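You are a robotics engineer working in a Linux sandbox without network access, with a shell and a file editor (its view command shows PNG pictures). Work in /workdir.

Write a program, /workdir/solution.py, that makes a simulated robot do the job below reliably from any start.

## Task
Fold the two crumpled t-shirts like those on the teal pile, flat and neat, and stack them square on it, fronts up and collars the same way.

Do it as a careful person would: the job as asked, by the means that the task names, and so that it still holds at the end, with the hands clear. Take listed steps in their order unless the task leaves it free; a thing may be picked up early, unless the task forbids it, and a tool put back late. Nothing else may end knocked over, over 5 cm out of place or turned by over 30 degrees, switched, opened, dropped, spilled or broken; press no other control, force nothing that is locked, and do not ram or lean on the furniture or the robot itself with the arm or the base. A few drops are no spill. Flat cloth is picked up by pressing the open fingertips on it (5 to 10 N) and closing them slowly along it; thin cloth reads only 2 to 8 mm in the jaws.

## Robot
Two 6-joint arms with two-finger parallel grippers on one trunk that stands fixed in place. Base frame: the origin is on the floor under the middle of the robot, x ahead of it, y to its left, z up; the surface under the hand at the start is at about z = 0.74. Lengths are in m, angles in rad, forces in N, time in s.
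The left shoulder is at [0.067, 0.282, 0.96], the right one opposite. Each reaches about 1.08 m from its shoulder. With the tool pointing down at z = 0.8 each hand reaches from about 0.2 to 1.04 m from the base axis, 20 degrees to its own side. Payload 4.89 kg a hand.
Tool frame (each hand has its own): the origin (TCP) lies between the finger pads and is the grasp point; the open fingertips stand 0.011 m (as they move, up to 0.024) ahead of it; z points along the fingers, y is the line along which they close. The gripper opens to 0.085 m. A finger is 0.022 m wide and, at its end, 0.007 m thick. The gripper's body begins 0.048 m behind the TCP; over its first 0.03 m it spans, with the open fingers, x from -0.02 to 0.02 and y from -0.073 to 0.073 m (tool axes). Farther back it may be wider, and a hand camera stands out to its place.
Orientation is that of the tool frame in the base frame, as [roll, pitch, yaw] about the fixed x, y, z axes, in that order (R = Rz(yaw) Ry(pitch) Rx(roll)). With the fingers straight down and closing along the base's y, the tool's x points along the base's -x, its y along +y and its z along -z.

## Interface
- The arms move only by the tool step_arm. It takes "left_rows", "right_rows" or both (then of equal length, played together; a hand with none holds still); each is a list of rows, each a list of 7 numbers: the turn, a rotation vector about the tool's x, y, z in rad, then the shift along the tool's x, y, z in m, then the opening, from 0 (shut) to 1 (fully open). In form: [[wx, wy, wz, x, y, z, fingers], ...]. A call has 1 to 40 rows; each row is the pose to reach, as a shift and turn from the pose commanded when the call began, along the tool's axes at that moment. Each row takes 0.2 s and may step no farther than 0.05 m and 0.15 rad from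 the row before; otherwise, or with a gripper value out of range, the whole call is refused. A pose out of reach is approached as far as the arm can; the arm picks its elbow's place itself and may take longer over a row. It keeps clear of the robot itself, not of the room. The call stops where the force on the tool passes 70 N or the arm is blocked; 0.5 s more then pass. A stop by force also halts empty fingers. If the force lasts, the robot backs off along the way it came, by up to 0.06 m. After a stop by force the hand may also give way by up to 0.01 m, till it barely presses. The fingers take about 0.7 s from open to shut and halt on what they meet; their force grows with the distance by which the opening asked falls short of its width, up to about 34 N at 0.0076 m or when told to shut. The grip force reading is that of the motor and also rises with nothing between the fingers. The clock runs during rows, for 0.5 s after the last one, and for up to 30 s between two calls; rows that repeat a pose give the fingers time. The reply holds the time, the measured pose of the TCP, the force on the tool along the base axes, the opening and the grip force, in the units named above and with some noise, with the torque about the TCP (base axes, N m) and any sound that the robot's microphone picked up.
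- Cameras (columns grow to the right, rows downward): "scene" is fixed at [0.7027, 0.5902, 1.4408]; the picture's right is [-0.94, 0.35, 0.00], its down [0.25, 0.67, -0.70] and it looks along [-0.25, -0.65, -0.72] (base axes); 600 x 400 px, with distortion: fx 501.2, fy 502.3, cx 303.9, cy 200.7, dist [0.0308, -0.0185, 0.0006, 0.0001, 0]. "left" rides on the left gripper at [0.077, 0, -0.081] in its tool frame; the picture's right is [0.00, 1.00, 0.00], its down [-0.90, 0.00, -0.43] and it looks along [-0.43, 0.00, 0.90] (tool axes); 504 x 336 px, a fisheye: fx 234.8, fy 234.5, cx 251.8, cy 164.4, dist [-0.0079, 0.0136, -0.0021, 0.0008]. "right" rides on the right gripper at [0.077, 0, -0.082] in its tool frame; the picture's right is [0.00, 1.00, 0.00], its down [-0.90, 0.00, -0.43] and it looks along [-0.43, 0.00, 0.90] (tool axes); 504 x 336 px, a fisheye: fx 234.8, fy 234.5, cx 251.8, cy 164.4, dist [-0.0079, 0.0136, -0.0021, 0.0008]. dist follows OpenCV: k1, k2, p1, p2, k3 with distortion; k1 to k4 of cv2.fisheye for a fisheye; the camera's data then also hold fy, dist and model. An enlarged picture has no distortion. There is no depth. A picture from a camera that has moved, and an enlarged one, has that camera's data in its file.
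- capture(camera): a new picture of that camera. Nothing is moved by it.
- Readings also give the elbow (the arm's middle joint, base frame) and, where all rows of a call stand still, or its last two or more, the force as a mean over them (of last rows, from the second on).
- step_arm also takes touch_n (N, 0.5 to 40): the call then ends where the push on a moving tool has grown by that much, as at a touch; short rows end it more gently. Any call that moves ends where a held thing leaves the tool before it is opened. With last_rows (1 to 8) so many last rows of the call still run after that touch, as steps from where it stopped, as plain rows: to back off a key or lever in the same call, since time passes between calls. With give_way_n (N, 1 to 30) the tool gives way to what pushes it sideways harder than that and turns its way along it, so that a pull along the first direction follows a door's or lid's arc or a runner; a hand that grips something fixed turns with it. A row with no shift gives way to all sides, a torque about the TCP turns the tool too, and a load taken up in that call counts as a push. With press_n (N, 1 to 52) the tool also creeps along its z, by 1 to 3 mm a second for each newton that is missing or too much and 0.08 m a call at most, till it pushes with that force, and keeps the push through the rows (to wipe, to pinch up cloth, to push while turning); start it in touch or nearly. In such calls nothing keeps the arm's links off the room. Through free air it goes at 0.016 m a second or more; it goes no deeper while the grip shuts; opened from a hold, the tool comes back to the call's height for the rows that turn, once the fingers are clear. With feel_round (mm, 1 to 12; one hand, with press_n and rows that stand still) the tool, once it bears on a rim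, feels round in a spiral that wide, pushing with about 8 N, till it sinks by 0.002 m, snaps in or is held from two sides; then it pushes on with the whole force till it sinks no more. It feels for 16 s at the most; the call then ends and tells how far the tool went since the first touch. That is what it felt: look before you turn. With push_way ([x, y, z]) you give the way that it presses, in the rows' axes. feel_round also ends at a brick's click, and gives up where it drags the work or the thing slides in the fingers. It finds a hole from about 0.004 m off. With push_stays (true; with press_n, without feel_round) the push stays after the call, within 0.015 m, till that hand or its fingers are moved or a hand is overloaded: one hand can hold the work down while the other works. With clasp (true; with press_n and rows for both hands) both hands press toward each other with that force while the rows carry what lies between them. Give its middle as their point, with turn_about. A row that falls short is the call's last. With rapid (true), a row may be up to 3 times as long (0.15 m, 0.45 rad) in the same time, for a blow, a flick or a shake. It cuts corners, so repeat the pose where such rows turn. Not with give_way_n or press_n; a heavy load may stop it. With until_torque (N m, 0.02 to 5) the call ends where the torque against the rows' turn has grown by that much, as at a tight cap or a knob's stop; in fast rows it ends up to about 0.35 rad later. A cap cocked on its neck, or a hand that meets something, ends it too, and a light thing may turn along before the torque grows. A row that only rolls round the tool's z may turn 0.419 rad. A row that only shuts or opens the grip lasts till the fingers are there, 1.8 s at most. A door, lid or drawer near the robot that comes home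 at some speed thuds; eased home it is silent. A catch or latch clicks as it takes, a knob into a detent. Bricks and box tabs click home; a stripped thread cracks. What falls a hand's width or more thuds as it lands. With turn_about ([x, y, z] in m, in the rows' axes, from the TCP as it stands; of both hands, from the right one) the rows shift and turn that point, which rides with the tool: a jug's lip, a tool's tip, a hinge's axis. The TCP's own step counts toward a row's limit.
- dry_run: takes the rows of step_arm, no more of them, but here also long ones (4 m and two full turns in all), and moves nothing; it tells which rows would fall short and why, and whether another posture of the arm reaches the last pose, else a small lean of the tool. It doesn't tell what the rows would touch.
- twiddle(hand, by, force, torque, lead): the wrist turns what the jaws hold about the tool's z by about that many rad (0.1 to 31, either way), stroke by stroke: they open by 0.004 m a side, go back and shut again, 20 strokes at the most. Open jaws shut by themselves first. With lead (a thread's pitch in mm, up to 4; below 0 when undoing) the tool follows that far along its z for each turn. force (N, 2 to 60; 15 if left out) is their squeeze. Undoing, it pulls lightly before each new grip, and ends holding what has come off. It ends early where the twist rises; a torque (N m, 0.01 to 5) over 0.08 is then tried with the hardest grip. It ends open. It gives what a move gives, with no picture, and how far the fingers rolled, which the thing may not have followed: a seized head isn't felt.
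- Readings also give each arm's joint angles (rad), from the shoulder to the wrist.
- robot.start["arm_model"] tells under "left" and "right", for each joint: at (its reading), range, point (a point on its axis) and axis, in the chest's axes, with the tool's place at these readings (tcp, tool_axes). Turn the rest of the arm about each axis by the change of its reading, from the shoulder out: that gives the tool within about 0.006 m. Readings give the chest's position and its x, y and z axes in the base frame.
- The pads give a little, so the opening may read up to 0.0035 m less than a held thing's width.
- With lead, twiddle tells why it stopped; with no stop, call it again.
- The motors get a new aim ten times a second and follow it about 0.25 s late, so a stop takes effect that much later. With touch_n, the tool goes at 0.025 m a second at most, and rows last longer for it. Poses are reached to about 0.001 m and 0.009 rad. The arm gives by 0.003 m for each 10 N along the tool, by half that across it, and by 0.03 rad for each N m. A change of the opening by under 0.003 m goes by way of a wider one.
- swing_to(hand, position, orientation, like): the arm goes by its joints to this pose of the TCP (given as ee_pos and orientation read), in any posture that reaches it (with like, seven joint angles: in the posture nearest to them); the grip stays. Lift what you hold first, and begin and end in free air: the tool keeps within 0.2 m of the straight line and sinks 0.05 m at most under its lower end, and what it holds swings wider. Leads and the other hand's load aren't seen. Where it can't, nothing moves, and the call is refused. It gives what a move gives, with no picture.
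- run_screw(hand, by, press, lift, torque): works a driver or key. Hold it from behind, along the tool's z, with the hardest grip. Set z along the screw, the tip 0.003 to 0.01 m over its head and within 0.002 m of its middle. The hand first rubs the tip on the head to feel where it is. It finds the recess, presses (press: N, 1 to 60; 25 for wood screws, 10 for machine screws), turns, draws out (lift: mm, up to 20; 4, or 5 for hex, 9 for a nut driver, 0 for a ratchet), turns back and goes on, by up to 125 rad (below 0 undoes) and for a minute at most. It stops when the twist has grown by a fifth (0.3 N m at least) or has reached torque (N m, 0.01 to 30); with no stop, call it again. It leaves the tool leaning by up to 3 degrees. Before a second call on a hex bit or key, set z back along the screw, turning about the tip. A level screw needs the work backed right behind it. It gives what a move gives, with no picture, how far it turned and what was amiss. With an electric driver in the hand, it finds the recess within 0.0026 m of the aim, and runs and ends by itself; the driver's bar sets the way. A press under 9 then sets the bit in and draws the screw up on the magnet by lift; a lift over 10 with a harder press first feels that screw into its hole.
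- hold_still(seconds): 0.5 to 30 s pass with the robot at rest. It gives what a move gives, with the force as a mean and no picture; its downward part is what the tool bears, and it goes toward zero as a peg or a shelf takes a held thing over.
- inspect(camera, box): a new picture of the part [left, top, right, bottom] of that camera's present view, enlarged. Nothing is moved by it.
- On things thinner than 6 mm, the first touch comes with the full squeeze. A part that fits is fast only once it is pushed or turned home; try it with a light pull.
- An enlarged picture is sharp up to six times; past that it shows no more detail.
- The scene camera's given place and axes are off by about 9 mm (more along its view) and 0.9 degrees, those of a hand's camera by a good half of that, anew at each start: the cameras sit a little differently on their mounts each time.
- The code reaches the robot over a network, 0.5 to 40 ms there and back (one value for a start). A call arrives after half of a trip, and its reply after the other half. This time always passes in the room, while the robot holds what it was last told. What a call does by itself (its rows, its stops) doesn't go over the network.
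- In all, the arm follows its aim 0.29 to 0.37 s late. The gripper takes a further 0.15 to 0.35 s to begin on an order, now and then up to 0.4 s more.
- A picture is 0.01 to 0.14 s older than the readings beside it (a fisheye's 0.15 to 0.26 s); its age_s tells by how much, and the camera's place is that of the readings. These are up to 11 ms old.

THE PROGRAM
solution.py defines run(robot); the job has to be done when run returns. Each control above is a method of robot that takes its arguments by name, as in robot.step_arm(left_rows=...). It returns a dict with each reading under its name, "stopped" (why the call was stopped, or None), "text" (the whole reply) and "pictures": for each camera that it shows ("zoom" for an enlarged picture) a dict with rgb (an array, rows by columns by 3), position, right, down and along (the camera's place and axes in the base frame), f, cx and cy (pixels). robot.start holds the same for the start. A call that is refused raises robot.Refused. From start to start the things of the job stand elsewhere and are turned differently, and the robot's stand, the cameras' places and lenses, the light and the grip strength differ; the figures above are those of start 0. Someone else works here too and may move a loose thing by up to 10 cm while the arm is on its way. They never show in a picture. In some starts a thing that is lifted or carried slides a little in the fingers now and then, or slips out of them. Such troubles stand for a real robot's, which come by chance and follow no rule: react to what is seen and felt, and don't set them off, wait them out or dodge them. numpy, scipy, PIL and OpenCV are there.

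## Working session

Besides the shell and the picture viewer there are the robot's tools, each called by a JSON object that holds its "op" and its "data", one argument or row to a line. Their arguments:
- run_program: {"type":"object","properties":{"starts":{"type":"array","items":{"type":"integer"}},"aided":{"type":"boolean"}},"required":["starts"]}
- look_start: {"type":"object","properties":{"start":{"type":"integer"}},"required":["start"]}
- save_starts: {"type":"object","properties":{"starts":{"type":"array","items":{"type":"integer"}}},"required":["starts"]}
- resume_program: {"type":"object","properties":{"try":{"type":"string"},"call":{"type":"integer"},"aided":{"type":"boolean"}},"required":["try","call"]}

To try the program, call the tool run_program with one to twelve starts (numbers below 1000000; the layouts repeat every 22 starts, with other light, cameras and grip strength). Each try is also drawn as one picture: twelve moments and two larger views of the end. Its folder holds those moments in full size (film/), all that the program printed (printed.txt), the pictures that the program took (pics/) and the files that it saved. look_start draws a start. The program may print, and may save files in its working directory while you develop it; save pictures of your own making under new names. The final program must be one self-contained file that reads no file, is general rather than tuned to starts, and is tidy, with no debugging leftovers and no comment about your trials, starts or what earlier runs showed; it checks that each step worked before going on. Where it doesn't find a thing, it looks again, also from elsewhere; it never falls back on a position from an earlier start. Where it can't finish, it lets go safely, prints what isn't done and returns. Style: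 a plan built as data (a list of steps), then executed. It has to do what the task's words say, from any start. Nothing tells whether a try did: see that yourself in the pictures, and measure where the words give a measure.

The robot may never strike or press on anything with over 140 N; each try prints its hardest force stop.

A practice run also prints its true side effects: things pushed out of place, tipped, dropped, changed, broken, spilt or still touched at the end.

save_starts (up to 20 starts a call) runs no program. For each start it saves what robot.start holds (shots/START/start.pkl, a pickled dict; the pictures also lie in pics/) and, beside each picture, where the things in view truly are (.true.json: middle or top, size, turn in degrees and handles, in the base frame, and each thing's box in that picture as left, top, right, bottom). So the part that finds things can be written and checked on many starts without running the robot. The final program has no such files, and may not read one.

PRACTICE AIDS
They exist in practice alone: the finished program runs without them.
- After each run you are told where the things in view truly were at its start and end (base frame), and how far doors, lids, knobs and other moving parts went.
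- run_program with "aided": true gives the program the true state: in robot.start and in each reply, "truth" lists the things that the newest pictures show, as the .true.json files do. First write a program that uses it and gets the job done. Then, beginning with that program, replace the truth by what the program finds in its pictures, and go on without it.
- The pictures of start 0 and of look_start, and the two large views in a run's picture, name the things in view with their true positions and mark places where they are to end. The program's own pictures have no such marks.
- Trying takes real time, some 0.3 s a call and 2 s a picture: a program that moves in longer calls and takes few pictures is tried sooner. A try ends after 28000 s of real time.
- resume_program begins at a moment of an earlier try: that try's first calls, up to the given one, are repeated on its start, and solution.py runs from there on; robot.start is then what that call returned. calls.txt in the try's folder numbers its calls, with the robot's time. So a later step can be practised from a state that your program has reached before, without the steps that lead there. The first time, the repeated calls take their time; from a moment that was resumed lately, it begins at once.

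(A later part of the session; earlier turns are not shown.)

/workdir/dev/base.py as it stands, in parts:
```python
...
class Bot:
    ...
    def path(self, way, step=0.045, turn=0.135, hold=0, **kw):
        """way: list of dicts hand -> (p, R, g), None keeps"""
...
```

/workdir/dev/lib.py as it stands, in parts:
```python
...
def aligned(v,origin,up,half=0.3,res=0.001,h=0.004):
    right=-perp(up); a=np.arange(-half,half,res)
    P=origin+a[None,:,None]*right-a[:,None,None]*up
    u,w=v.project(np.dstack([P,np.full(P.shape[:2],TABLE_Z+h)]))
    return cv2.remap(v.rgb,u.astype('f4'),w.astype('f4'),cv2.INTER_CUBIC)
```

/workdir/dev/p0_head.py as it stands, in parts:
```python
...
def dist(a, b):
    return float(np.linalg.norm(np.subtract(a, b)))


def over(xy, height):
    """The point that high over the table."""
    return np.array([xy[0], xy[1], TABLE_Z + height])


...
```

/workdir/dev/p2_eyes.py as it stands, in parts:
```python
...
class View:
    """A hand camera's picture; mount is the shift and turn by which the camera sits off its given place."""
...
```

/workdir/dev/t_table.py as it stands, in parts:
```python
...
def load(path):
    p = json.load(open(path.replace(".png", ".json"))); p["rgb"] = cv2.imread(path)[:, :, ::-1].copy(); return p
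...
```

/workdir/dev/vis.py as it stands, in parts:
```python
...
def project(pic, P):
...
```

```bash
cd /workdir; cat dev/p3_cell.py dev/dbg.py dev/e4.py
```

```text
# ---------------------------------------------------------------- looking, pinching, laying down

CAMERA_IN_TOOL, CAMERA_TILT = np.array([0.077, 0.0, -0.081]), 25.5
SURVEY_POSES = [((0.55, 0.30, 1.22), (0, -8, 0)), ((0.62, 0.22, 1.05), (-80, -20, 0)), ((0.45, 0.25, 1.0), (0, 20, 0)),
                ((0.62, 0.34, 1.12), (60, -30, 0)), ((0.60, 0.33, 1.1), (0, -20, -30))]  # the left hand's; mirrored
HELD = 0.0015  # the jaws read more than this with cloth in them
TIP_HEIGHT = 0.03  # of the tool's point when the fingertips are just clear of flat cloth


class Pinch:
    """A place to pinch: the fingers close along `across`, from that opening."""

    def __init__(self, xy, across, grip=0.5, height=0.0, force=7):
        self.xy, self.across, self.grip, self.height, self.force = np.asarray(xy, float), across, grip, height, force


def corner_pinch(point, inward, inset=0.02, **more):
    return Pinch(point + inset * inward, perp(inward), **more)


class Cell:
    """The robot at the table: what it knows of it, and the moves that all steps share."""

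    def __init__(self, robot):
        self.robot, self.arms = robot, Arms(robot)
        self.mounts = {h: np.zeros(6) for h in HANDS}
        self.table = self.pile = self.middle = None
        self.places = {}

    def note(self, what, *details):
        pass

    def capture(self, hand):
        return View(hand, self.robot.capture(camera=hand)["pictures"][hand], self.mounts[hand])

    def survey(self):
        views = [View(h, self.robot.start["pictures"][h]) for h in HANDS]
        for (x, y, z), (yaw, pitch, roll) in SURVEY_POSES:
            self.arms.move({h: Aim((x, SIDE[h] * y, z), SIDE[h] * yaw, 1.0,
                                   pointing_down(SIDE[h] * yaw, pitch, SIDE[h] * roll)) for h in HANDS}, hold=2)
            views += [self.capture(h) for h in HANDS]
        self.mounts = find_mounts(views)
        views = [View(v.hand, v.picture, self.mounts[v.hand]) for v in views[2:]]
        for colour in ("teal", "green", "orange"):
            shapes = [s for s in (find_shape(v, colour, None, 0.03) for v in views[:6]) if s]
            self.places[colour] = max(shapes, key=lambda s: (s.whole, -dist(s.centre, s.view.origin[:2]))).centre
        self.table = Table(views, list(self.places.values()))
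        pile_y = self.places["teal"][1]
        self.middle = np.array([self.table.near + 0.28, np.clip(0.0, pile_y + 0.43, self.table.left - 0.58)])
        self.note("survey", self.places, vars(self.table), self.middle)

    def resting(self, hand):
        y = self.middle[1] + SIDE[hand] * 0.42
        return Aim((0.45, max(y, self.places["teal"][1]), 1.12), 0)

    def viewpoint(self, hand, xy, height):
        """From that high, as nearly straight above xy as the hand reaches."""
        for back in np.arange(0.0, 0.6, 0.03):
            origin = over(xy - back * unit(xy - ARM_BASE[hand]), height)
            pitch = np.degrees(np.arctan2(xy[0] - origin[0], height)) + 13 - CAMERA_TILT
            axes = pointing_down(0, pitch)
            if within_reach(hand, origin - axes @ CAMERA_IN_TOOL, axes):
                break
        return Aim(origin - axes @ CAMERA_IN_TOOL, 0, 1.0, axes, 0)

    def look(self, colour, height=0.56, level=0.004, hand=None):
        """The outline of that shirt; looks again, also from elsewhere, till all of it is in view."""
        spots = [self.places[colour]] + [self.middle + [0.08, y] for y in (0.0, 0.4, -0.4)]
        shape = None
        for attempt in range(6):
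            xy = shape.centre if shape else spots[attempt % len(spots)]
            eye = hand if hand and not attempt else min(HANDS, key=lambda h: dist(xy, ARM_BASE[h]))
            self.arms.move({eye: self.viewpoint(eye, xy, height + 0.03 * min(attempt, 3)),
                            OTHER[eye]: self.resting(OTHER[eye])}, hold=2)
            shape = find_shape(self.capture(eye), colour, self.table, level)
            if shape and (shape.whole or attempt >= 2):
                self.places[colour] = shape.centre
                self.note("look", shape)
                return shape
        raise Setback(f"the {colour} shirt is not to be seen")

    def yaw_for(self, hand, pinch, wish=None):
        """Of the two turns of the hand that close along the pinch's line, the one nearer to wish."""
        wish = arm_plane(hand, pinch.xy)[0] if wish is None else wish
        return wish + wrap(heading(pinch.across) - 90 - wish, 180)

    def pinch(self, pinches, wishes=None):
        """Presses the open fingertips on the cloth and closes them along it."""
        arms = self.arms
        yaws = {h: self.yaw_for(h, p, (wishes or {}).get(h)) for h, p in pinches.items()}
        idle = {h: self.resting(h) for h in HANDS if h not in pinches}
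        arms.move({**idle, **{h: Aim(over(p.xy, p.height + 0.13), yaws[h], p.grip) for h, p in pinches.items()}},
                  {"step": SLOW, **{h: Aim(over(p.xy, p.height + TIP_HEIGHT + 0.003)) for h, p in pinches.items()}})
        self.note("over", {h: (p.xy.round(3), round(yaws[h])) for h, p in pinches.items()})
        arms.move({"rows": 3, **{h: Aim() for h in pinches}}, {"rows": 4, **{h: Aim(grip=0.0) for h in pinches}},
                  step=SLOW, hold=1, press_n=max(p.force for p in pinches.values()))
        self.note("pinched")
        self.check_held(pinches)

    def check_held(self, hands):
        empty = [h for h in hands if self.arms.opening(h) < HELD]
        if empty:
            raise Setback(f"no cloth in the {' and '.join(empty)} hand")

    def carry(self, *legs, **options):
        """A move with cloth in the hands that it names."""
        self.arms.move(*legs, **options)
        self.note("carried")
        self.check_held([h for h in HANDS if any(h in leg for leg in legs)])

    def let_go(self, hands, grip=0.5, back=None):
        arms = self.arms
        away = {h: np.r_[(back or {}).get(h, (0, 0)), 0.0] for h in hands}
        arms.move({h: Aim(grip=grip) for h in hands},
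                  {"rows": 1, **{h: Aim(arms.place(h) + away[h] + (0, 0, 0.012)) for h in hands}},
                  {"step": BRISK, **{h: Aim(arms.place(h) + away[h] + (0, 0, 0.1)) for h in hands}})

    def grab_heap(self, hand, shape, height=0.06):
        yaw = arm_plane(hand, shape.centre)[0]
        self.arms.move({hand: Aim(over(shape.centre, 0.19), yaw, 0.5), OTHER[hand]: self.resting(OTHER[hand])},
                       {"step": SLOW, hand: Aim(over(shape.centre, height))}, {hand: Aim(grip=0.0)})
        self.note("grabbed")
        self.check_held([hand])

    def lay_line(self, hand, colour):
        """Lets the shirt hang from one hand and draws it out along the table."""
        start, end = self.middle - SIDE[hand] * 0.2 * Y, self.middle + SIDE[hand] * 0.23 * Y
        here = self.arms.place(hand)
        self.carry({hand: Aim(over((here[:2] + start) / 2, 0.4))},
                   {hand: Aim(over(start - SIDE[hand] * 0.05 * Y, 0.58), arm_plane(hand, self.middle)[0])},
                   {"rows": 2, hand: Aim()}, {"step": BRISK, hand: Aim(over(start, 0.46))},
                   {"step": BRISK, hand: Aim(over(end - SIDE[hand] * 0.05 * Y, 0.07))},
                   {"step": SLOW, hand: Aim(over(end, 0.04))}, step=0.12)
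        self.let_go([hand])
        self.places[colour] = self.middle

    def pair(self, centre, across, width, height, yaws=None):
        """Aims for both hands, width apart; across leads from the right hand to the left."""
        return {h: Aim(over(centre + SIDE[h] * width / 2 * across, height), yaws and yaws[h]) for h in HANDS}

    def stretch(self, most, pull=3.0):
        """Draws the hands apart till the cloth between them is taut; gives their distance."""
        arms = self.arms
        left, right = arms.place("left"), arms.place("right")
        spare = max(most - dist(left, right), 0.004) / 2
        self.carry({h: Aim(arms.place(h) + SIDE[h] * spare * unit(left - right)) for h in HANDS},
                   step=SLOW, touch_n=pull)
        return dist(arms.place("left"), arms.place("right"))

    def spread(self, colour, pinches, most, drop=0.4, way=-X):
        """Lifts the shirt by two places, pulls it taut and lays it down, drawing it that way."""
        arms = self.arms
        line = unit(pinches["left"].xy - pinches["right"].xy)
        width = dist(pinches["left"].xy, pinches["right"].xy)
        across = perp(way) * np.sign(perp(way) @ Y + 1e-6)
        swing = wrap(heading(across) - heading(line))
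        self.pinch(pinches, {h: -SIDE[h] * 40 - swing / 2 for h in HANDS})
        yaws = {h: arms.yaw[h] + swing for h in HANDS}
        centre = (pinches["left"].xy + pinches["right"].xy) / 2
        start, end = self.middle - 0.22 * way, self.middle + 0.21 * way
        self.carry(self.pair(centre, line, width - 0.01, 0.2),
                   self.pair(self.middle, across, width - 0.01, drop + 0.08, yaws), step=0.11)
        width = self.stretch(most) - 0.004
        self.note("width", width)
        self.carry(self.pair(start, across, width, drop + 0.04), {"rows": 2, "left": Aim()},
                   {"step": 0.07, **self.pair(end - 0.04 * way, across, width, 0.06)},
                   {"step": SLOW, **self.pair(end, across, width, 0.036)}, step=BRISK)
        self.let_go(HANDS)
        self.places[colour] = self.middle


import time, pickle, sys
T0 = time.time()
class Spy:
    def __init__(self, robot):
        self.__dict__.update(_r=robot, start=robot.start, Refused=robot.Refused, truth={}, calls=0)
    def __getattr__(self, k):
        f = getattr(self._r, k)
        def g(**kw):
            r = f(**kw); self.calls += 1
            if r.get("truth"): self.truth = {t["name"].split()[0]: t for t in r["truth"]}
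            return r
        return g
LOG = open("log.txt", "w")
def dbg_note(self, what, *details):
    a = self.arms; head = f"[c{self.robot.calls} {a.reading['time']:.0f}s/{time.time()-T0:.0f}] {what}"
    if what in ("look", "draw"):
        s = details[0]; dbg_note.n = getattr(dbg_note, "n", 0) + 1
        im = s.view.from_above(s.view.rgb, s.height).copy()
        if what == "look":
            pickle.dump((s.view.hand, s.view.picture, self.mounts[s.view.hand], s.colour, self.robot.truth.get(s.colour), vars(self.table)), open(f"v{dbg_note.n:02d}.pkl", "wb"))
        im[np.rint(to_map(s.outline)[:, 1]).astype(int), np.rint(to_map(s.outline)[:, 0]).astype(int)] = (255, 0, 255)
        t = self.robot.truth.get(s.colour); txt = ""
        if t and "neck" in t:
            for lab, q in zip(["h0", "h1", "s0", "s1", "n"], t["own_corners"] + [t["neck"]]):
                u = tuple(int(v) for v in to_map(q[:2])); cv2.circle(im, u, 2, (0, 0, 255), -1); cv2.putText(im, lab, (u[0] + 4, u[1]), 0, 0.5, (0, 0, 160), 1)
            txt = f"open {t['lies_open']} top {t['top_z']}"
        for k in details[1:]:
            cv2.polylines(im, [np.rint(to_map(k)).astype(np.int32)], True, (0, 200, 255), 1)
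        u = np.clip(to_map(s.centre).astype(int), 160, (MAP_SIZE[1] - 160, MAP_SIZE[0] - 160))
        im = im[u[1] - 150:u[1] + 150, u[0] - 160:u[0] + 160].copy()
        cv2.putText(im, f"c{self.robot.calls} {txt}", (2, 295), 0, 0.45, (200, 0, 0), 1)
        cv2.imwrite(f"o{dbg_note.n:02d}.png", im[:, :, ::-1])
        print(head, f"o{dbg_note.n:02d}", s.colour, s.centre.round(3), f"area {s.area:.4f} len {dist(*s.ends()):.3f}", s.whole, txt, t and t.get("own_corners"), t and t.get("neck"), file=LOG, flush=True)
    else:
        r = a.reading
        print(head, *details, r["stopped"] or "", *[f"|{h[0]} {np.round(r[h+'_ee_pos'],3).tolist()} F{r[h+'_contact_force']} o{r[h+'_opening']}" for h in HANDS], file=LOG, flush=True)
Cell.note = dbg_note
def by_side(a, b):
    return dict(zip(HANDS, sorted((a, b), key=lambda p: -p.xy[1])))

def run(robot):
    c = Cell(Spy(robot)); arms = c.arms
    key = int(round(robot.start["left_ee_pos"][0] * 1e4))
    colour, rim = VARIANT.get(min(VARIANT, key=lambda k: abs(k - key)))
    c.survey()
    other = "green" if colour == "orange" else "orange"
    h = "left" if other == "orange" else "right"
    park = np.array([c.table.near + 0.3, c.table.left - 0.14]) if h == "left" else c.places["teal"] + [0.3, -0.1]
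    s = c.look(other, level=0.03)
    c.grab_heap(h, s, 0.045)
    c.carry({h: Aim(over(s.centre, 0.3))}, {h: Aim(over(park, 0.3))}, {h: Aim(over(park, 0.08))}, step=0.11)
    c.let_go([h], 0.8)
    s = c.look(colour, level=0.02)
    if rim:
        far = s.outline[np.argmax(np.linalg.norm(s.outline - s.centre, axis=1))]
        c.pinch({"left": corner_pinch(*s.tip(unit(far - s.centre)))})
    else:
        c.grab_heap("left", s, 0.085)
    for i in range(4):
        c.lay_line("left", colour)
        s = c.look(colour, hand="left")
        if i >= 1 and dist(*s.ends()) > 0.42: break
        c.pinch({"left": corner_pinch(*s.tip(-Y))})
    c.spread(colour, by_side(corner_pinch(*s.tip(Y)), corner_pinch(*s.tip(-Y))), 0.56, 0.36)
    s = c.look(colour)
    low = s.tip(X); ends = [s.tip(unit([-0.5, k])) for k in (1, -1)]
    far = max(ends, key=lambda e: dist(e[0], low[0]))
    c.spread(colour, by_side(corner_pinch(*low), corner_pinch(*far)), 0.56, 0.40)
    s = c.look(colour)
    c.spread(colour, by_side(corner_pinch(*s.tip(unit([1, 0.6]))), corner_pinch(*s.tip(unit([1, -0.6])))), 0.4, 0.42)
    s = c.look(colour)
    c.robot.inspect(camera=s.view.hand, box=[130, 0, 374, 220])
VARIANT = {5401: ("orange", 1), 5513: ("orange", 0), 5985: ("green", 1), 5004: ("green", 0), 5887: ("green", 1), 5296: ("orange", 1)}
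```

```bash
cd /workdir; ls runs; ls runs/006_start0 runs/006_start0/* | head -80; cat runs/006_start0/log.txt 2>/dev/null | cut -c1-260 | tail -32; cat dev/sheet.py dev/mock.py dev/lib.py
```

```text
002_start0
003_start0
004_start0
004_start1
004_start4
005_start0
005_start10
005_start13
005_start14
005_start18
005_start3
005_start5
005_start9
006_start0
006_start1
006_start13
006_start18
006_start2
006_start3
runs/006_start0/calls.txt
runs/006_start0/film.png
runs/006_start0/log.txt
runs/006_start0/o01.png
runs/006_start0/o02.png
runs/006_start0/o03.png
runs/006_start0/o04.png
runs/006_start0/o05.png
runs/006_start0/o06.png
runs/006_start0/o07.png
runs/006_start0/printed.txt
runs/006_start0/solution.py
runs/006_start0/v01.pkl
runs/006_start0/v02.pkl
runs/006_start0/v03.pkl
runs/006_start0/v04.pkl
runs/006_start0/v05.pkl
runs/006_start0/v06.pkl
runs/006_start0/v07.pkl

runs/006_start0:
calls.txt
film
film.png
log.txt
o01.png
o02.png
o03.png
o04.png
o05.png
o06.png
o07.png
pics
printed.txt
solution.py
v01.pkl
v02.pkl
v03.pkl
v04.pkl
v05.pkl
v06.pkl
v07.pkl

runs/006_start0/film:
00_0s.png
01_21s.png
02_28s.png
03_42s.png
04_49s.png
05_63s.png
06_77s.png
07_88s.png
08_101s.png
09_117s.png
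10_125s.png
11_133s.png

runs/006_start0/pics:
000_left.json
000_left.png
000_right.json
000_right.png
000_scene.json
000_scene.png
002_left.json
002_left.png
003_right.json
003_right.png
005_left.json
005_left.png
006_right.json
006_right.png
009_left.json
009_left.png
010_right.json
010_right.png
012_left.json
012_left.png
013_right.json
013_right.png
[c18 26s/142] grabbed  |l [0.45, 0.508, 1.118] F[0.6, -0.6, 0.5] o0.0853 |r [0.677, -0.063, 0.788] F[0.3, -0.2, 3.0] o0.006
[c19 28s/195] carried  |l [0.451, 0.508, 1.117] F[-0.8, 0.5, -0.3] o0.0853 |r [0.78, -0.439, 0.814] F[-0.5, 0.1, 0.7] o0.0058
[c22 32s/239] look o02 orange [0.718 0.224] area 0.0250 len 0.221 True open 0.19 top 0.852 [[0.632, 0.208, 0.742], [0.702, 0.229, 0.741], [0.765, 0.129, 0.741], [0.65, 0.287, 0.741]] [0.794, 0.212, 0.745]
[c23 34s/247] over {'left': (array([0.649, 0.281]), -51)}  |l [0.654, 0.275, 0.776] F[0.2, 0.2, 0.3] o0.0428 |r [0.454, -0.328, 1.124] F[-0.8, 0.2, 0.5] o0.0688
[c24 42s/372] pinched  |l [0.655, 0.275, 0.77] F[1.5, 1.5, 6.7] o0.0069 |r [0.453, -0.328, 1.124] F[0.5, 0.9, -0.9] o0.0688
[c25 47s/423] carried  |l [0.567, 0.322, 0.78] F[-0.2, 0.3, 0.7] o0.0064 |r [0.454, -0.328, 1.124] F[0.2, 0.8, -0.7] o0.0688
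[c28 50s/439] look o03 orange [0.603 0.135] area 0.0477 len 0.386 True open 0.34 top 0.79 [[0.506, 0.075, 0.742], [0.625, -0.053, 0.746], [0.622, -0.007, 0.741], [0.55, 0.313, 0.745]] [0.557, 0.148, 0.753]
[c29 53s/443] over {'left': (array([ 0.624, -0.025]), -86)}  |l [0.626, -0.028, 0.77] F[0.4, 0.1, -0.5] o0.0422 |r [0.45, -0.328, 1.121] F[0.0, 0.3, -0.5] o0.0688
[c30 56s/468] pinched  |l [0.627, -0.028, 0.766] F[-1.3, -0.6, 7.2] o0.0032 |r [0.45, -0.328, 1.121] F[-0.8, 0.5, 0.2] o0.0688
[c31 61s/506] carried  |l [0.566, 0.32, 0.777] F[-0.9, -0.4, -1.6] o0.0032 |r [0.451, -0.328, 1.121] F[0.2, -1.0, 0.7] o0.0688
[c34 65s/518] look o04 orange [0.553 0.092] area 0.0527 len 0.468 True open 0.37 top 0.791 [[0.609, 0.117, 0.742], [0.574, 0.332, 0.762], [0.545, 0.09, 0.742], [0.47, -0.107, 0.746]] [0.581, -0.069, 0.754]
[c35 67s/523] over {'left': (array([0.568, 0.318]), -93), 'right': (array([ 0.483, -0.098]), 72)}  |l [0.567, 0.325, 0.776] F[1.0, 0.2, -0.7] o0.043 |r [0.482, -0.099, 0.769] F[0.2, -0.7, 0.4] o0.0427
[c36 77s/604] pinched  |l [0.568, 0.325, 0.766] F[1.1, -0.1, 7.1] o0.0036 |r [0.483, -0.099, 0.766] F[-0.9, -0.5, 7.8] o0.0052
[c37 79s/621] carried  |l [0.567, 0.297, 1.176] F[-0.8, 0.5, 1.0] o0.0036 |r [0.566, -0.111, 1.173] F[0.3, 0.6, 0.0] o0.0047
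[c38 82s/643] carried stopped in row 2 (left hand): the force on the tool changed by as much as was asked; the commanded pose now lies on the row's line, as far along as the tool got |l [0.566, 0.35, 1.177] F[0.3, -2.2, 0.4] o0.0036 |r [0.567, -0.165, 1.175] F
[c38 82s/643] width 0.5105046744199706 stopped in row 2 (left hand): the force on the tool changed by as much as was asked; the commanded pose now lies on the row's line, as far along as the tool got |l [0.566, 0.35, 1.177] F[0.3, -2.2, 0.4] o0.0036 |r [0.567,
[c39 86s/676] carried  |l [0.363, 0.35, 0.774] F[-0.5, -2.8, 0.4] o0.0036 |r [0.359, -0.163, 0.78] F[-0.3, 2.8, -0.9] o0.0047
[c42 90s/697] look o05 orange [0.457 0.053] area 0.0881 len 0.482 True open 0.61 top 0.776 [[0.513, 0.085, 0.751], [0.342, 0.294, 0.749], [0.61, 0.19, 0.741], [0.352, -0.179, 0.748]] [0.558, -0.064, 0.745]
[c43 92s/701] over {'left': (array([0.591, 0.142]), -1), 'right': (array([ 0.354, -0.167]), 54)}  |l [0.594, 0.14, 0.778] F[-0.2, 0.7, 0.2] o0.0427 |r [0.354, -0.165, 0.771] F[0.6, -0.1, 0.1] o0.0426
[c44 101s/821] pinched  |l [0.595, 0.14, 0.766] F[-0.4, 0.4, 7.0] o0.0047 |r [0.354, -0.164, 0.766] F[-1.3, -1.4, 14.0] o0.0052
[c45 104s/874] carried  |l [0.567, 0.285, 1.217] F[0.4, 0.0, -1.3] o0.0039 |r [0.572, -0.106, 1.218] F[-0.7, 0.0, -1.1] o0.0052
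[c46 106s/904] carried stopped in row 1 (left hand): the force on the tool changed by as much as was asked; the commanded pose now lies on the row's line, as far along as the tool got |l [0.564, 0.308, 1.216] F[0.4, -3.7, -0.9] o0.0039 |r [0.57, -0.13, 1.217] 
[c46 106s/904] width 0.4344467584553454 stopped in row 1 (left hand): the force on the tool changed by as much as was asked; the commanded pose now lies on the row's line, as far along as the tool got |l [0.564, 0.308, 1.216] F[0.4, -3.7, -0.9] o0.0039 |r [0.5
[c47 110s/966] carried  |l [0.364, 0.308, 0.778] F[0.1, -1.5, 0.4] o0.0039 |r [0.359, -0.122, 0.776] F[0.1, 1.9, -0.2] o0.0052
[c50 115s/993] look o06 orange [0.466 0.101] area 0.0947 len 0.477 True open 0.66 top 0.779 [[0.588, -0.078, 0.742], [0.644, 0.218, 0.747], [0.37, 0.343, 0.754], [0.365, -0.112, 0.75]] [0.432, 0.123, 0.746]
[c51 117s/998] over {'left': (array([0.626, 0.209]), 31), 'right': (array([ 0.577, -0.053]), -49)}  |l [0.624, 0.202, 0.771] F[-0.7, -0.1, -0.2] o0.0425 |r [0.578, -0.052, 0.77] F[0.3, 0.8, -0.3] o0.0432
[c52 121s/1047] pinched  |l [0.624, 0.202, 0.766] F[-1.2, 0.6, 7.8] o0.0031 |r [0.578, -0.051, 0.766] F[-0.5, 1.5, 6.5] o0.0038
[c53 123s/1069] carried  |l [0.567, 0.218, 1.237] F[-0.8, -1.4, -1.1] o0.0031 |r [0.572, -0.033, 1.233] F[0.5, -0.4, 0.0] o0.0038
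[c54 125s/1081] carried stopped in row 1 (left hand): the force on the tool changed by as much as was asked; the commanded pose now lies on the row's line, as far along as the tool got |l [0.567, 0.229, 1.237] F[0.1, -2.7, -1.2] o0.0031 |r [0.571, -0.045, 1.23
[c54 125s/1081] width 0.270142554157504 stopped in row 1 (left hand): the force on the tool changed by as much as was asked; the commanded pose now lies on the row's line, as far along as the tool got |l [0.567, 0.229, 1.237] F[0.1, -2.7, -1.2] o0.0031 |r [0.5
[c55 128s/1121] carried  |l [0.359, 0.232, 0.778] F[0.1, -4.9, 0.3] o0.0031 |r [0.36, -0.048, 0.778] F[-0.2, 5.3, -0.2] o0.0038
[c58 133s/1146] look o07 orange [0.518 0.095] area 0.1094 len 0.427 True open 0.75 top 0.778 [[0.383, -0.064, 0.768], [0.377, 0.22, 0.755], [0.566, 0.271, 0.741], [0.573, -0.082, 0.748]] [0.718, 0.096, 0.742]
import sys,glob
from PIL import Image, ImageDraw
# usage: sheet.py run_prefix [scale] [first] [last]
pre=sys.argv[1]; sc=float(sys.argv[2]) if len(sys.argv)>2 else 0.75
a=int(sys.argv[3]) if len(sys.argv)>3 else 0; b=int(sys.argv[4]) if len(sys.argv)>4 else 999
w,h=int(320*sc),int(300*sc); per=2000//w
rows=[]
for d in sorted(glob.glob(f'runs/{pre}*')):
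    fs=sorted(glob.glob(d+'/o[0-9]*.png'))[a:b]
    for i in range(0,len(fs),per): rows.append((d,fs[i:i+per]))
W=Image.new('RGB',(w*max(len(r[1]) for r in rows),h*len(rows))); D=ImageDraw.Draw(W)
for j,(d,fs) in enumerate(rows):
    for i,f in enumerate(fs):
        W.paste(Image.open(f).resize((w,h),Image.LANCZOS),(i*w,j*h)); t=d.split('_')[-1].replace('start','s')+' '+f.split('/')[-1][:-4]
        D.rectangle([i*w,j*h,i*w+6*len(t)+4,j*h+11],fill=0); D.text((i*w+2,j*h),t,fill=(255,255,0))
W.save('m.png'); print(W.size)
"""Kinematic stand-in: replays the survey pictures of a recorded run, then renders a still table."""
import sys, os, glob, json, pickle, runpy, numpy as np, cv2
from scipy.spatial.transform import Rotation as Rot
sys.path.insert(0, '/workdir/dev')
from vis import load, ortho
class Refused(Exception): pass
class Mock:
    Refused = Refused
    def __init__(s, n):
        s.start = pickle.load(open(f'/workdir/shots/{n}/start.pkl', 'rb'))
        s.r = {k: v for k, v in s.start.items() if k != 'pictures'}
        fs = [f for f in sorted(glob.glob(f'/workdir/runs/005_start{n}/pics/*.png')) if '000_' not in f]
        s.queue = [load(f) for f in fs]; s.t = 0
        s.B = (0.0, 1.4, -1.0, 1.2)
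        s.tex = ortho(s.queue[1], *s.B, 0.75)
        f = s.tex.astype(float) + 1; s.tex[(f.max(2) < 1.6 * f.min(2)) | (f.max(2) < 45)] = (215, 210, 205)
        s.calls = []
    def step_arm(s, left_rows=None, right_rows=None, rapid=False, **kw):
        assert not (rapid and ('press_n' in kw or 'give_way_n' in kw))
        if left_rows and right_rows: assert len(left_rows) == len(right_rows)
        for h, rows in (('left', left_rows), ('right', right_rows)):
            if not rows: continue
            assert 1 <= len(rows) <= 40
            json.dumps(rows)
            R = np.array([[0] * 7] + rows, float)
            k = 3 if rapid else 1
            assert np.linalg.norm(np.diff(R[:, 3:6], axis=0), axis=1).max() <= 0.05 * k + 1e-9, 'shift'
            q = Rot.from_rotvec(R[:, :3]); assert (q[:-1].inv() * q[1:]).magnitude().max() <= 0.15 * k, 'turn'
            assert (0 <= R[:, 6]).all() and (R[:, 6] <= 1).all()
            A = Rot.from_euler('xyz', s.r[h + '_orientation'])
            s.r[h + '_ee_pos'] = (s.r[h + '_ee_pos'] + A.apply(R[-1, 3:6])).round(4).tolist()
            s.r[h + '_orientation'] = (A * q[-1]).as_euler('xyz').round(3).tolist()
            s.r[h + '_opening'] = max(0.004, R[-1, 6] * 0.085); n = len(rows)
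        s.t += 0.2 * n + 0.5; s.r['time'] = s.t
        return dict(s.r)
    def hold_still(s, seconds): s.t += seconds; s.r['time'] = s.t; return dict(s.r)
    def capture(s, camera):
        if camera == 'scene': return {'pictures': {'scene': s.start['pictures']['scene']}}
        if s.queue: return {'pictures': {camera: s.queue.pop(0)}}
        p = dict(s.start['pictures'][camera]); A0 = Rot.from_euler('xyz', s.start[camera + '_orientation']); A = Rot.from_euler('xyz', s.r[camera + '_orientation'])
        D = A * A0.inv()
        p['position'] = s.r[camera + '_ee_pos'] + D.apply(p['position'] - np.array(s.start[camera + '_ee_pos']))
        for k in ('right', 'down', 'along'): p[k] = D.apply(p[k])
        v, u = np.mgrid[:336, :504]; x, y = (u - p['cx']) / p['f'], (v - p['cy']) / p['fy']; th = np.hypot(x, y) + 1e-9
        d = (np.sin(th) * x / th)[..., None] * p['right'] + (np.sin(th) * y / th)[..., None] * p['down'] + np.cos(th)[..., None] * p['along']
        W = p['position'] + d * ((0.745 - p['position'][2]) / np.minimum(d[..., 2], -1e-3))[..., None]
        p['rgb'] = cv2.remap(s.tex, ((s.B[3] - W[..., 1]) / 0.002).astype('f4'), ((s.B[1] - W[..., 0]) / 0.002).astype('f4'), cv2.INTER_LINEAR)
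        return {'pictures': {camera: p}}
    def inspect(s, camera, box): return {'pictures': {'zoom': s.capture(camera)['pictures'][camera]}}
if __name__ == '__main__':
    os.makedirs('/tmp/mock', exist_ok=True); os.chdir('/tmp/mock')
    for f in glob.glob('*'): os.remove(f)
    m = Mock(int(sys.argv[1])); runpy.run_path('/workdir/solution.py')['run'](m); print('mock time', round(m.t))
import sys,glob,json,time,pickle,os
for _f in sorted(glob.glob('/workdir/dev/p[0-9]*.py')): exec(compile(open(_f).read(),_f,'exec'))
np.set_printoptions(precision=3,suppress=True,linewidth=170)
def load_view(f):
    hand,pic,mount,colour,truth,table=pickle.load(open(f,'rb'))
    T=Table.__new__(Table); T.__dict__.update(table)
    return View(hand,pic,mount),colour,truth,T
def load_shape(f,level=0.004):
    v,c,t,T=load_view(f); return find_shape(v,c,T,level),t
def aligned(v,origin,up,half=0.3,res=0.001,h=0.004):
    right=-perp(up); a=np.arange(-half,half,res)
    P=origin+a[None,:,None]*right-a[:,None,None]*up
    u,w=v.project(np.dstack([P,np.full(P.shape[:2],TABLE_Z+h)]))
    return cv2.remap(v.rgb,u.astype('f4'),w.astype('f4'),cv2.INTER_CUBIC)
```

```bash
cd /workdir; python3 dev/sheet.py 006 0.7 2 9; echo ok
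```

```text
(1120, 1050)
ok
```

View /workdir/m.png

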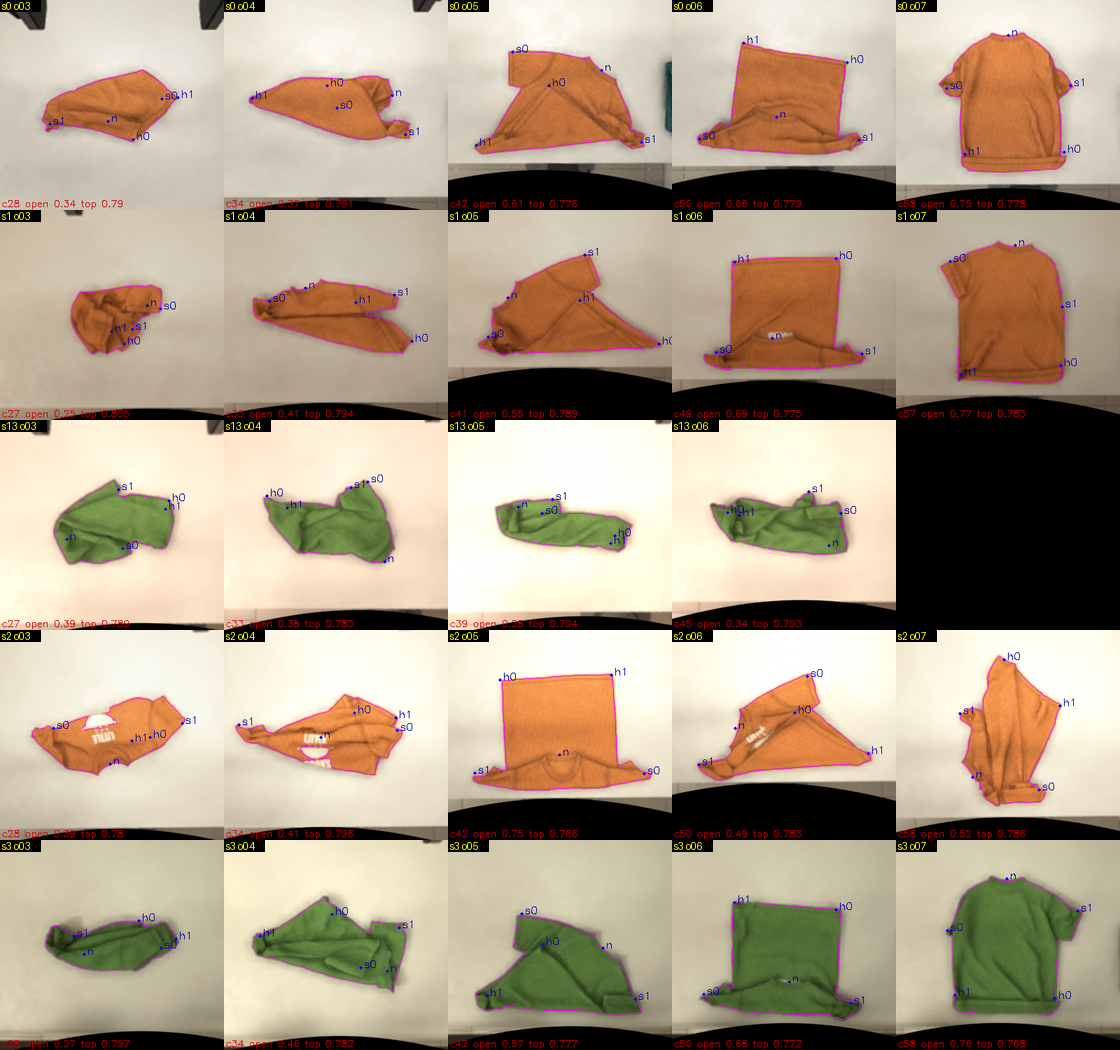

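View /workdir/start0/pics/000_scene.png

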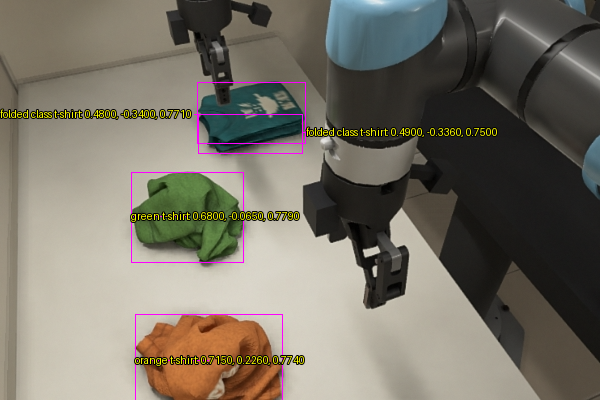

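```bash
cd /workdir; cat shots/0/pics/000_scene.true.json 2>/dev/null | head -c 2500; ls shots/0 shots/0/pics; python3 - <<'E'
import json,glob
for n in range(20):
    seen=set()
    for f in glob.glob(f'/workdir/shots/{n}/**/*.true.json',recursive=True):
        d=json.load(open(f)); d=d if isinstance(d,list) else d.get('things',d)
        for t in d:
            if 'folded' in t['name']: seen.add(str({k:v for k,v in t.items() if k not in('box','name')}))
    print(n,sorted(seen)[:2] if n in (0,1,9) else [s[s.find('turn'):][:24] for s in seen])
E
```

```text
{"time_s": 0.0, "things": [{"name": "orange t-shirt", "centre": [0.715, 0.226, 0.774], "corners": [[0.63, 0.3, 0.751], [0.703, 0.137, 0.745], [0.801, 0.147, 0.755], [0.749, 0.305, 0.748]], "top_z": 0.852, "own_corners": [[0.632, 0.208, 0.742], [0.702, 0.229, 0.741], [0.765, 0.129, 0.741], [0.65, 0.287, 0.741]], "lies_open": 0.19, "neck": [0.794, 0.212, 0.745], "box": [135, 314, 282, 403]}, {"name": "green t-shirt", "centre": [0.68, -0.065, 0.779], "corners": [[0.586, -0.052, 0.75], [0.697, -0.154, 0.746], [0.778, -0.074, 0.75], [0.674, 0.035, 0.757]], "top_z": 0.865, "own_corners": [[0.685, -0.111, 0.741], [0.655, -0.068, 0.742], [0.67, 0.021, 0.749], [0.743, -0.103, 0.741]], "lies_open": 0.17, "neck": [0.659, -0.042, 0.813], "box": [131, 172, 243, 262]}, {"name": "folded class t-shirt", "centre": [0.48, -0.34, 0.771], "size": [0.189, 0.229, 0.021], "yaw": -89.0, "tilt": 0, "foot_top_z": [0.761, 0.782], "box": [197, 82, 305, 143]}, {"name": "folded class t-shirt", "centre": [0.49, -0.336, 0.75], "size": [0.189, 0.229, 0.021], "yaw": -91.0, "tilt": 0, "foot_top_z": [0.738, 0.762], "box": [198, 114, 302, 153]}]}shots/0:
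pics
start.pkl

shots/0/pics:
000_left.json
000_left.png
000_left.true.json
000_right.json
000_right.png
000_right.true.json
000_scene.json
000_scene.png
000_scene.true.json
0 ["{'centre': [0.48, -0.34, 0.771], 'size': [0.189, 0.229, 0.021], 'yaw': -89.0, 'tilt': 0, 'foot_top_z': [0.761, 0.782]}", "{'centre': [0.49, -0.336, 0.75], 'size': [0.189, 0.229, 0.021], 'yaw': -91.0, 'tilt': 0, 'foot_top_z': [0.738, 0.762]}"]
1 ["{'centre': [0.48, -0.44, 0.771], 'size': [0.189, 0.229, 0.021], 'yaw': -89.0, 'tilt': 0, 'foot_top_z': [0.761, 0.782]}", "{'centre': [0.49, -0.436, 0.75], 'size': [0.189, 0.229, 0.021], 'yaw': -91.0, 'tilt': 0, 'foot_top_z': [0.738, 0.762]}"]
2 ['}', '}']
3 ['}', '}']
4 ['}', '}']
5 []
6 ['}', '}']
7 ['}', '}']
8 ['}', '}']
9 []
10 ['}']
11 ['}', '}']
12 ['}', '}']
13 ['}', '}']
14 ['}', '}']
15 ['}', '}']
16 ['}', '}']
17 ['}', '}']
18 ['}', '}']
19 ['}', '}']
```

```bash
cd /workdir; cat > /tmp/t.py <<'E'
exec(open('/workdir/dev/lib.py').read())
sys.path.insert(0,'/workdir/dev')
from vis import load
ims=[]
for n,xy in ((0,(.48,-.34)),(13,(.58,-.24)),(10,(.38,-.34)),(18,(.68,-.34))):
    best=None
    for f in sorted(glob.glob(f'/workdir/runs/005_start{n}/pics/*right.png')):
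        v=View('right',load(f)); d=dist(v.origin[:2],xy)
        u,w=v.project(over(xy,0.04))
        if 60<u<440 and 50<w<230 and (best is None or d<best[0]): best=(d,v)
    ims.append(aligned(best[1],np.array(xy),X,0.16,0.0008,0.042))
cv2.imwrite('/workdir/m.png',np.hstack(ims)[:,:,::-1])
E
python3 /tmp/t.py
```

```text
(no output)
```

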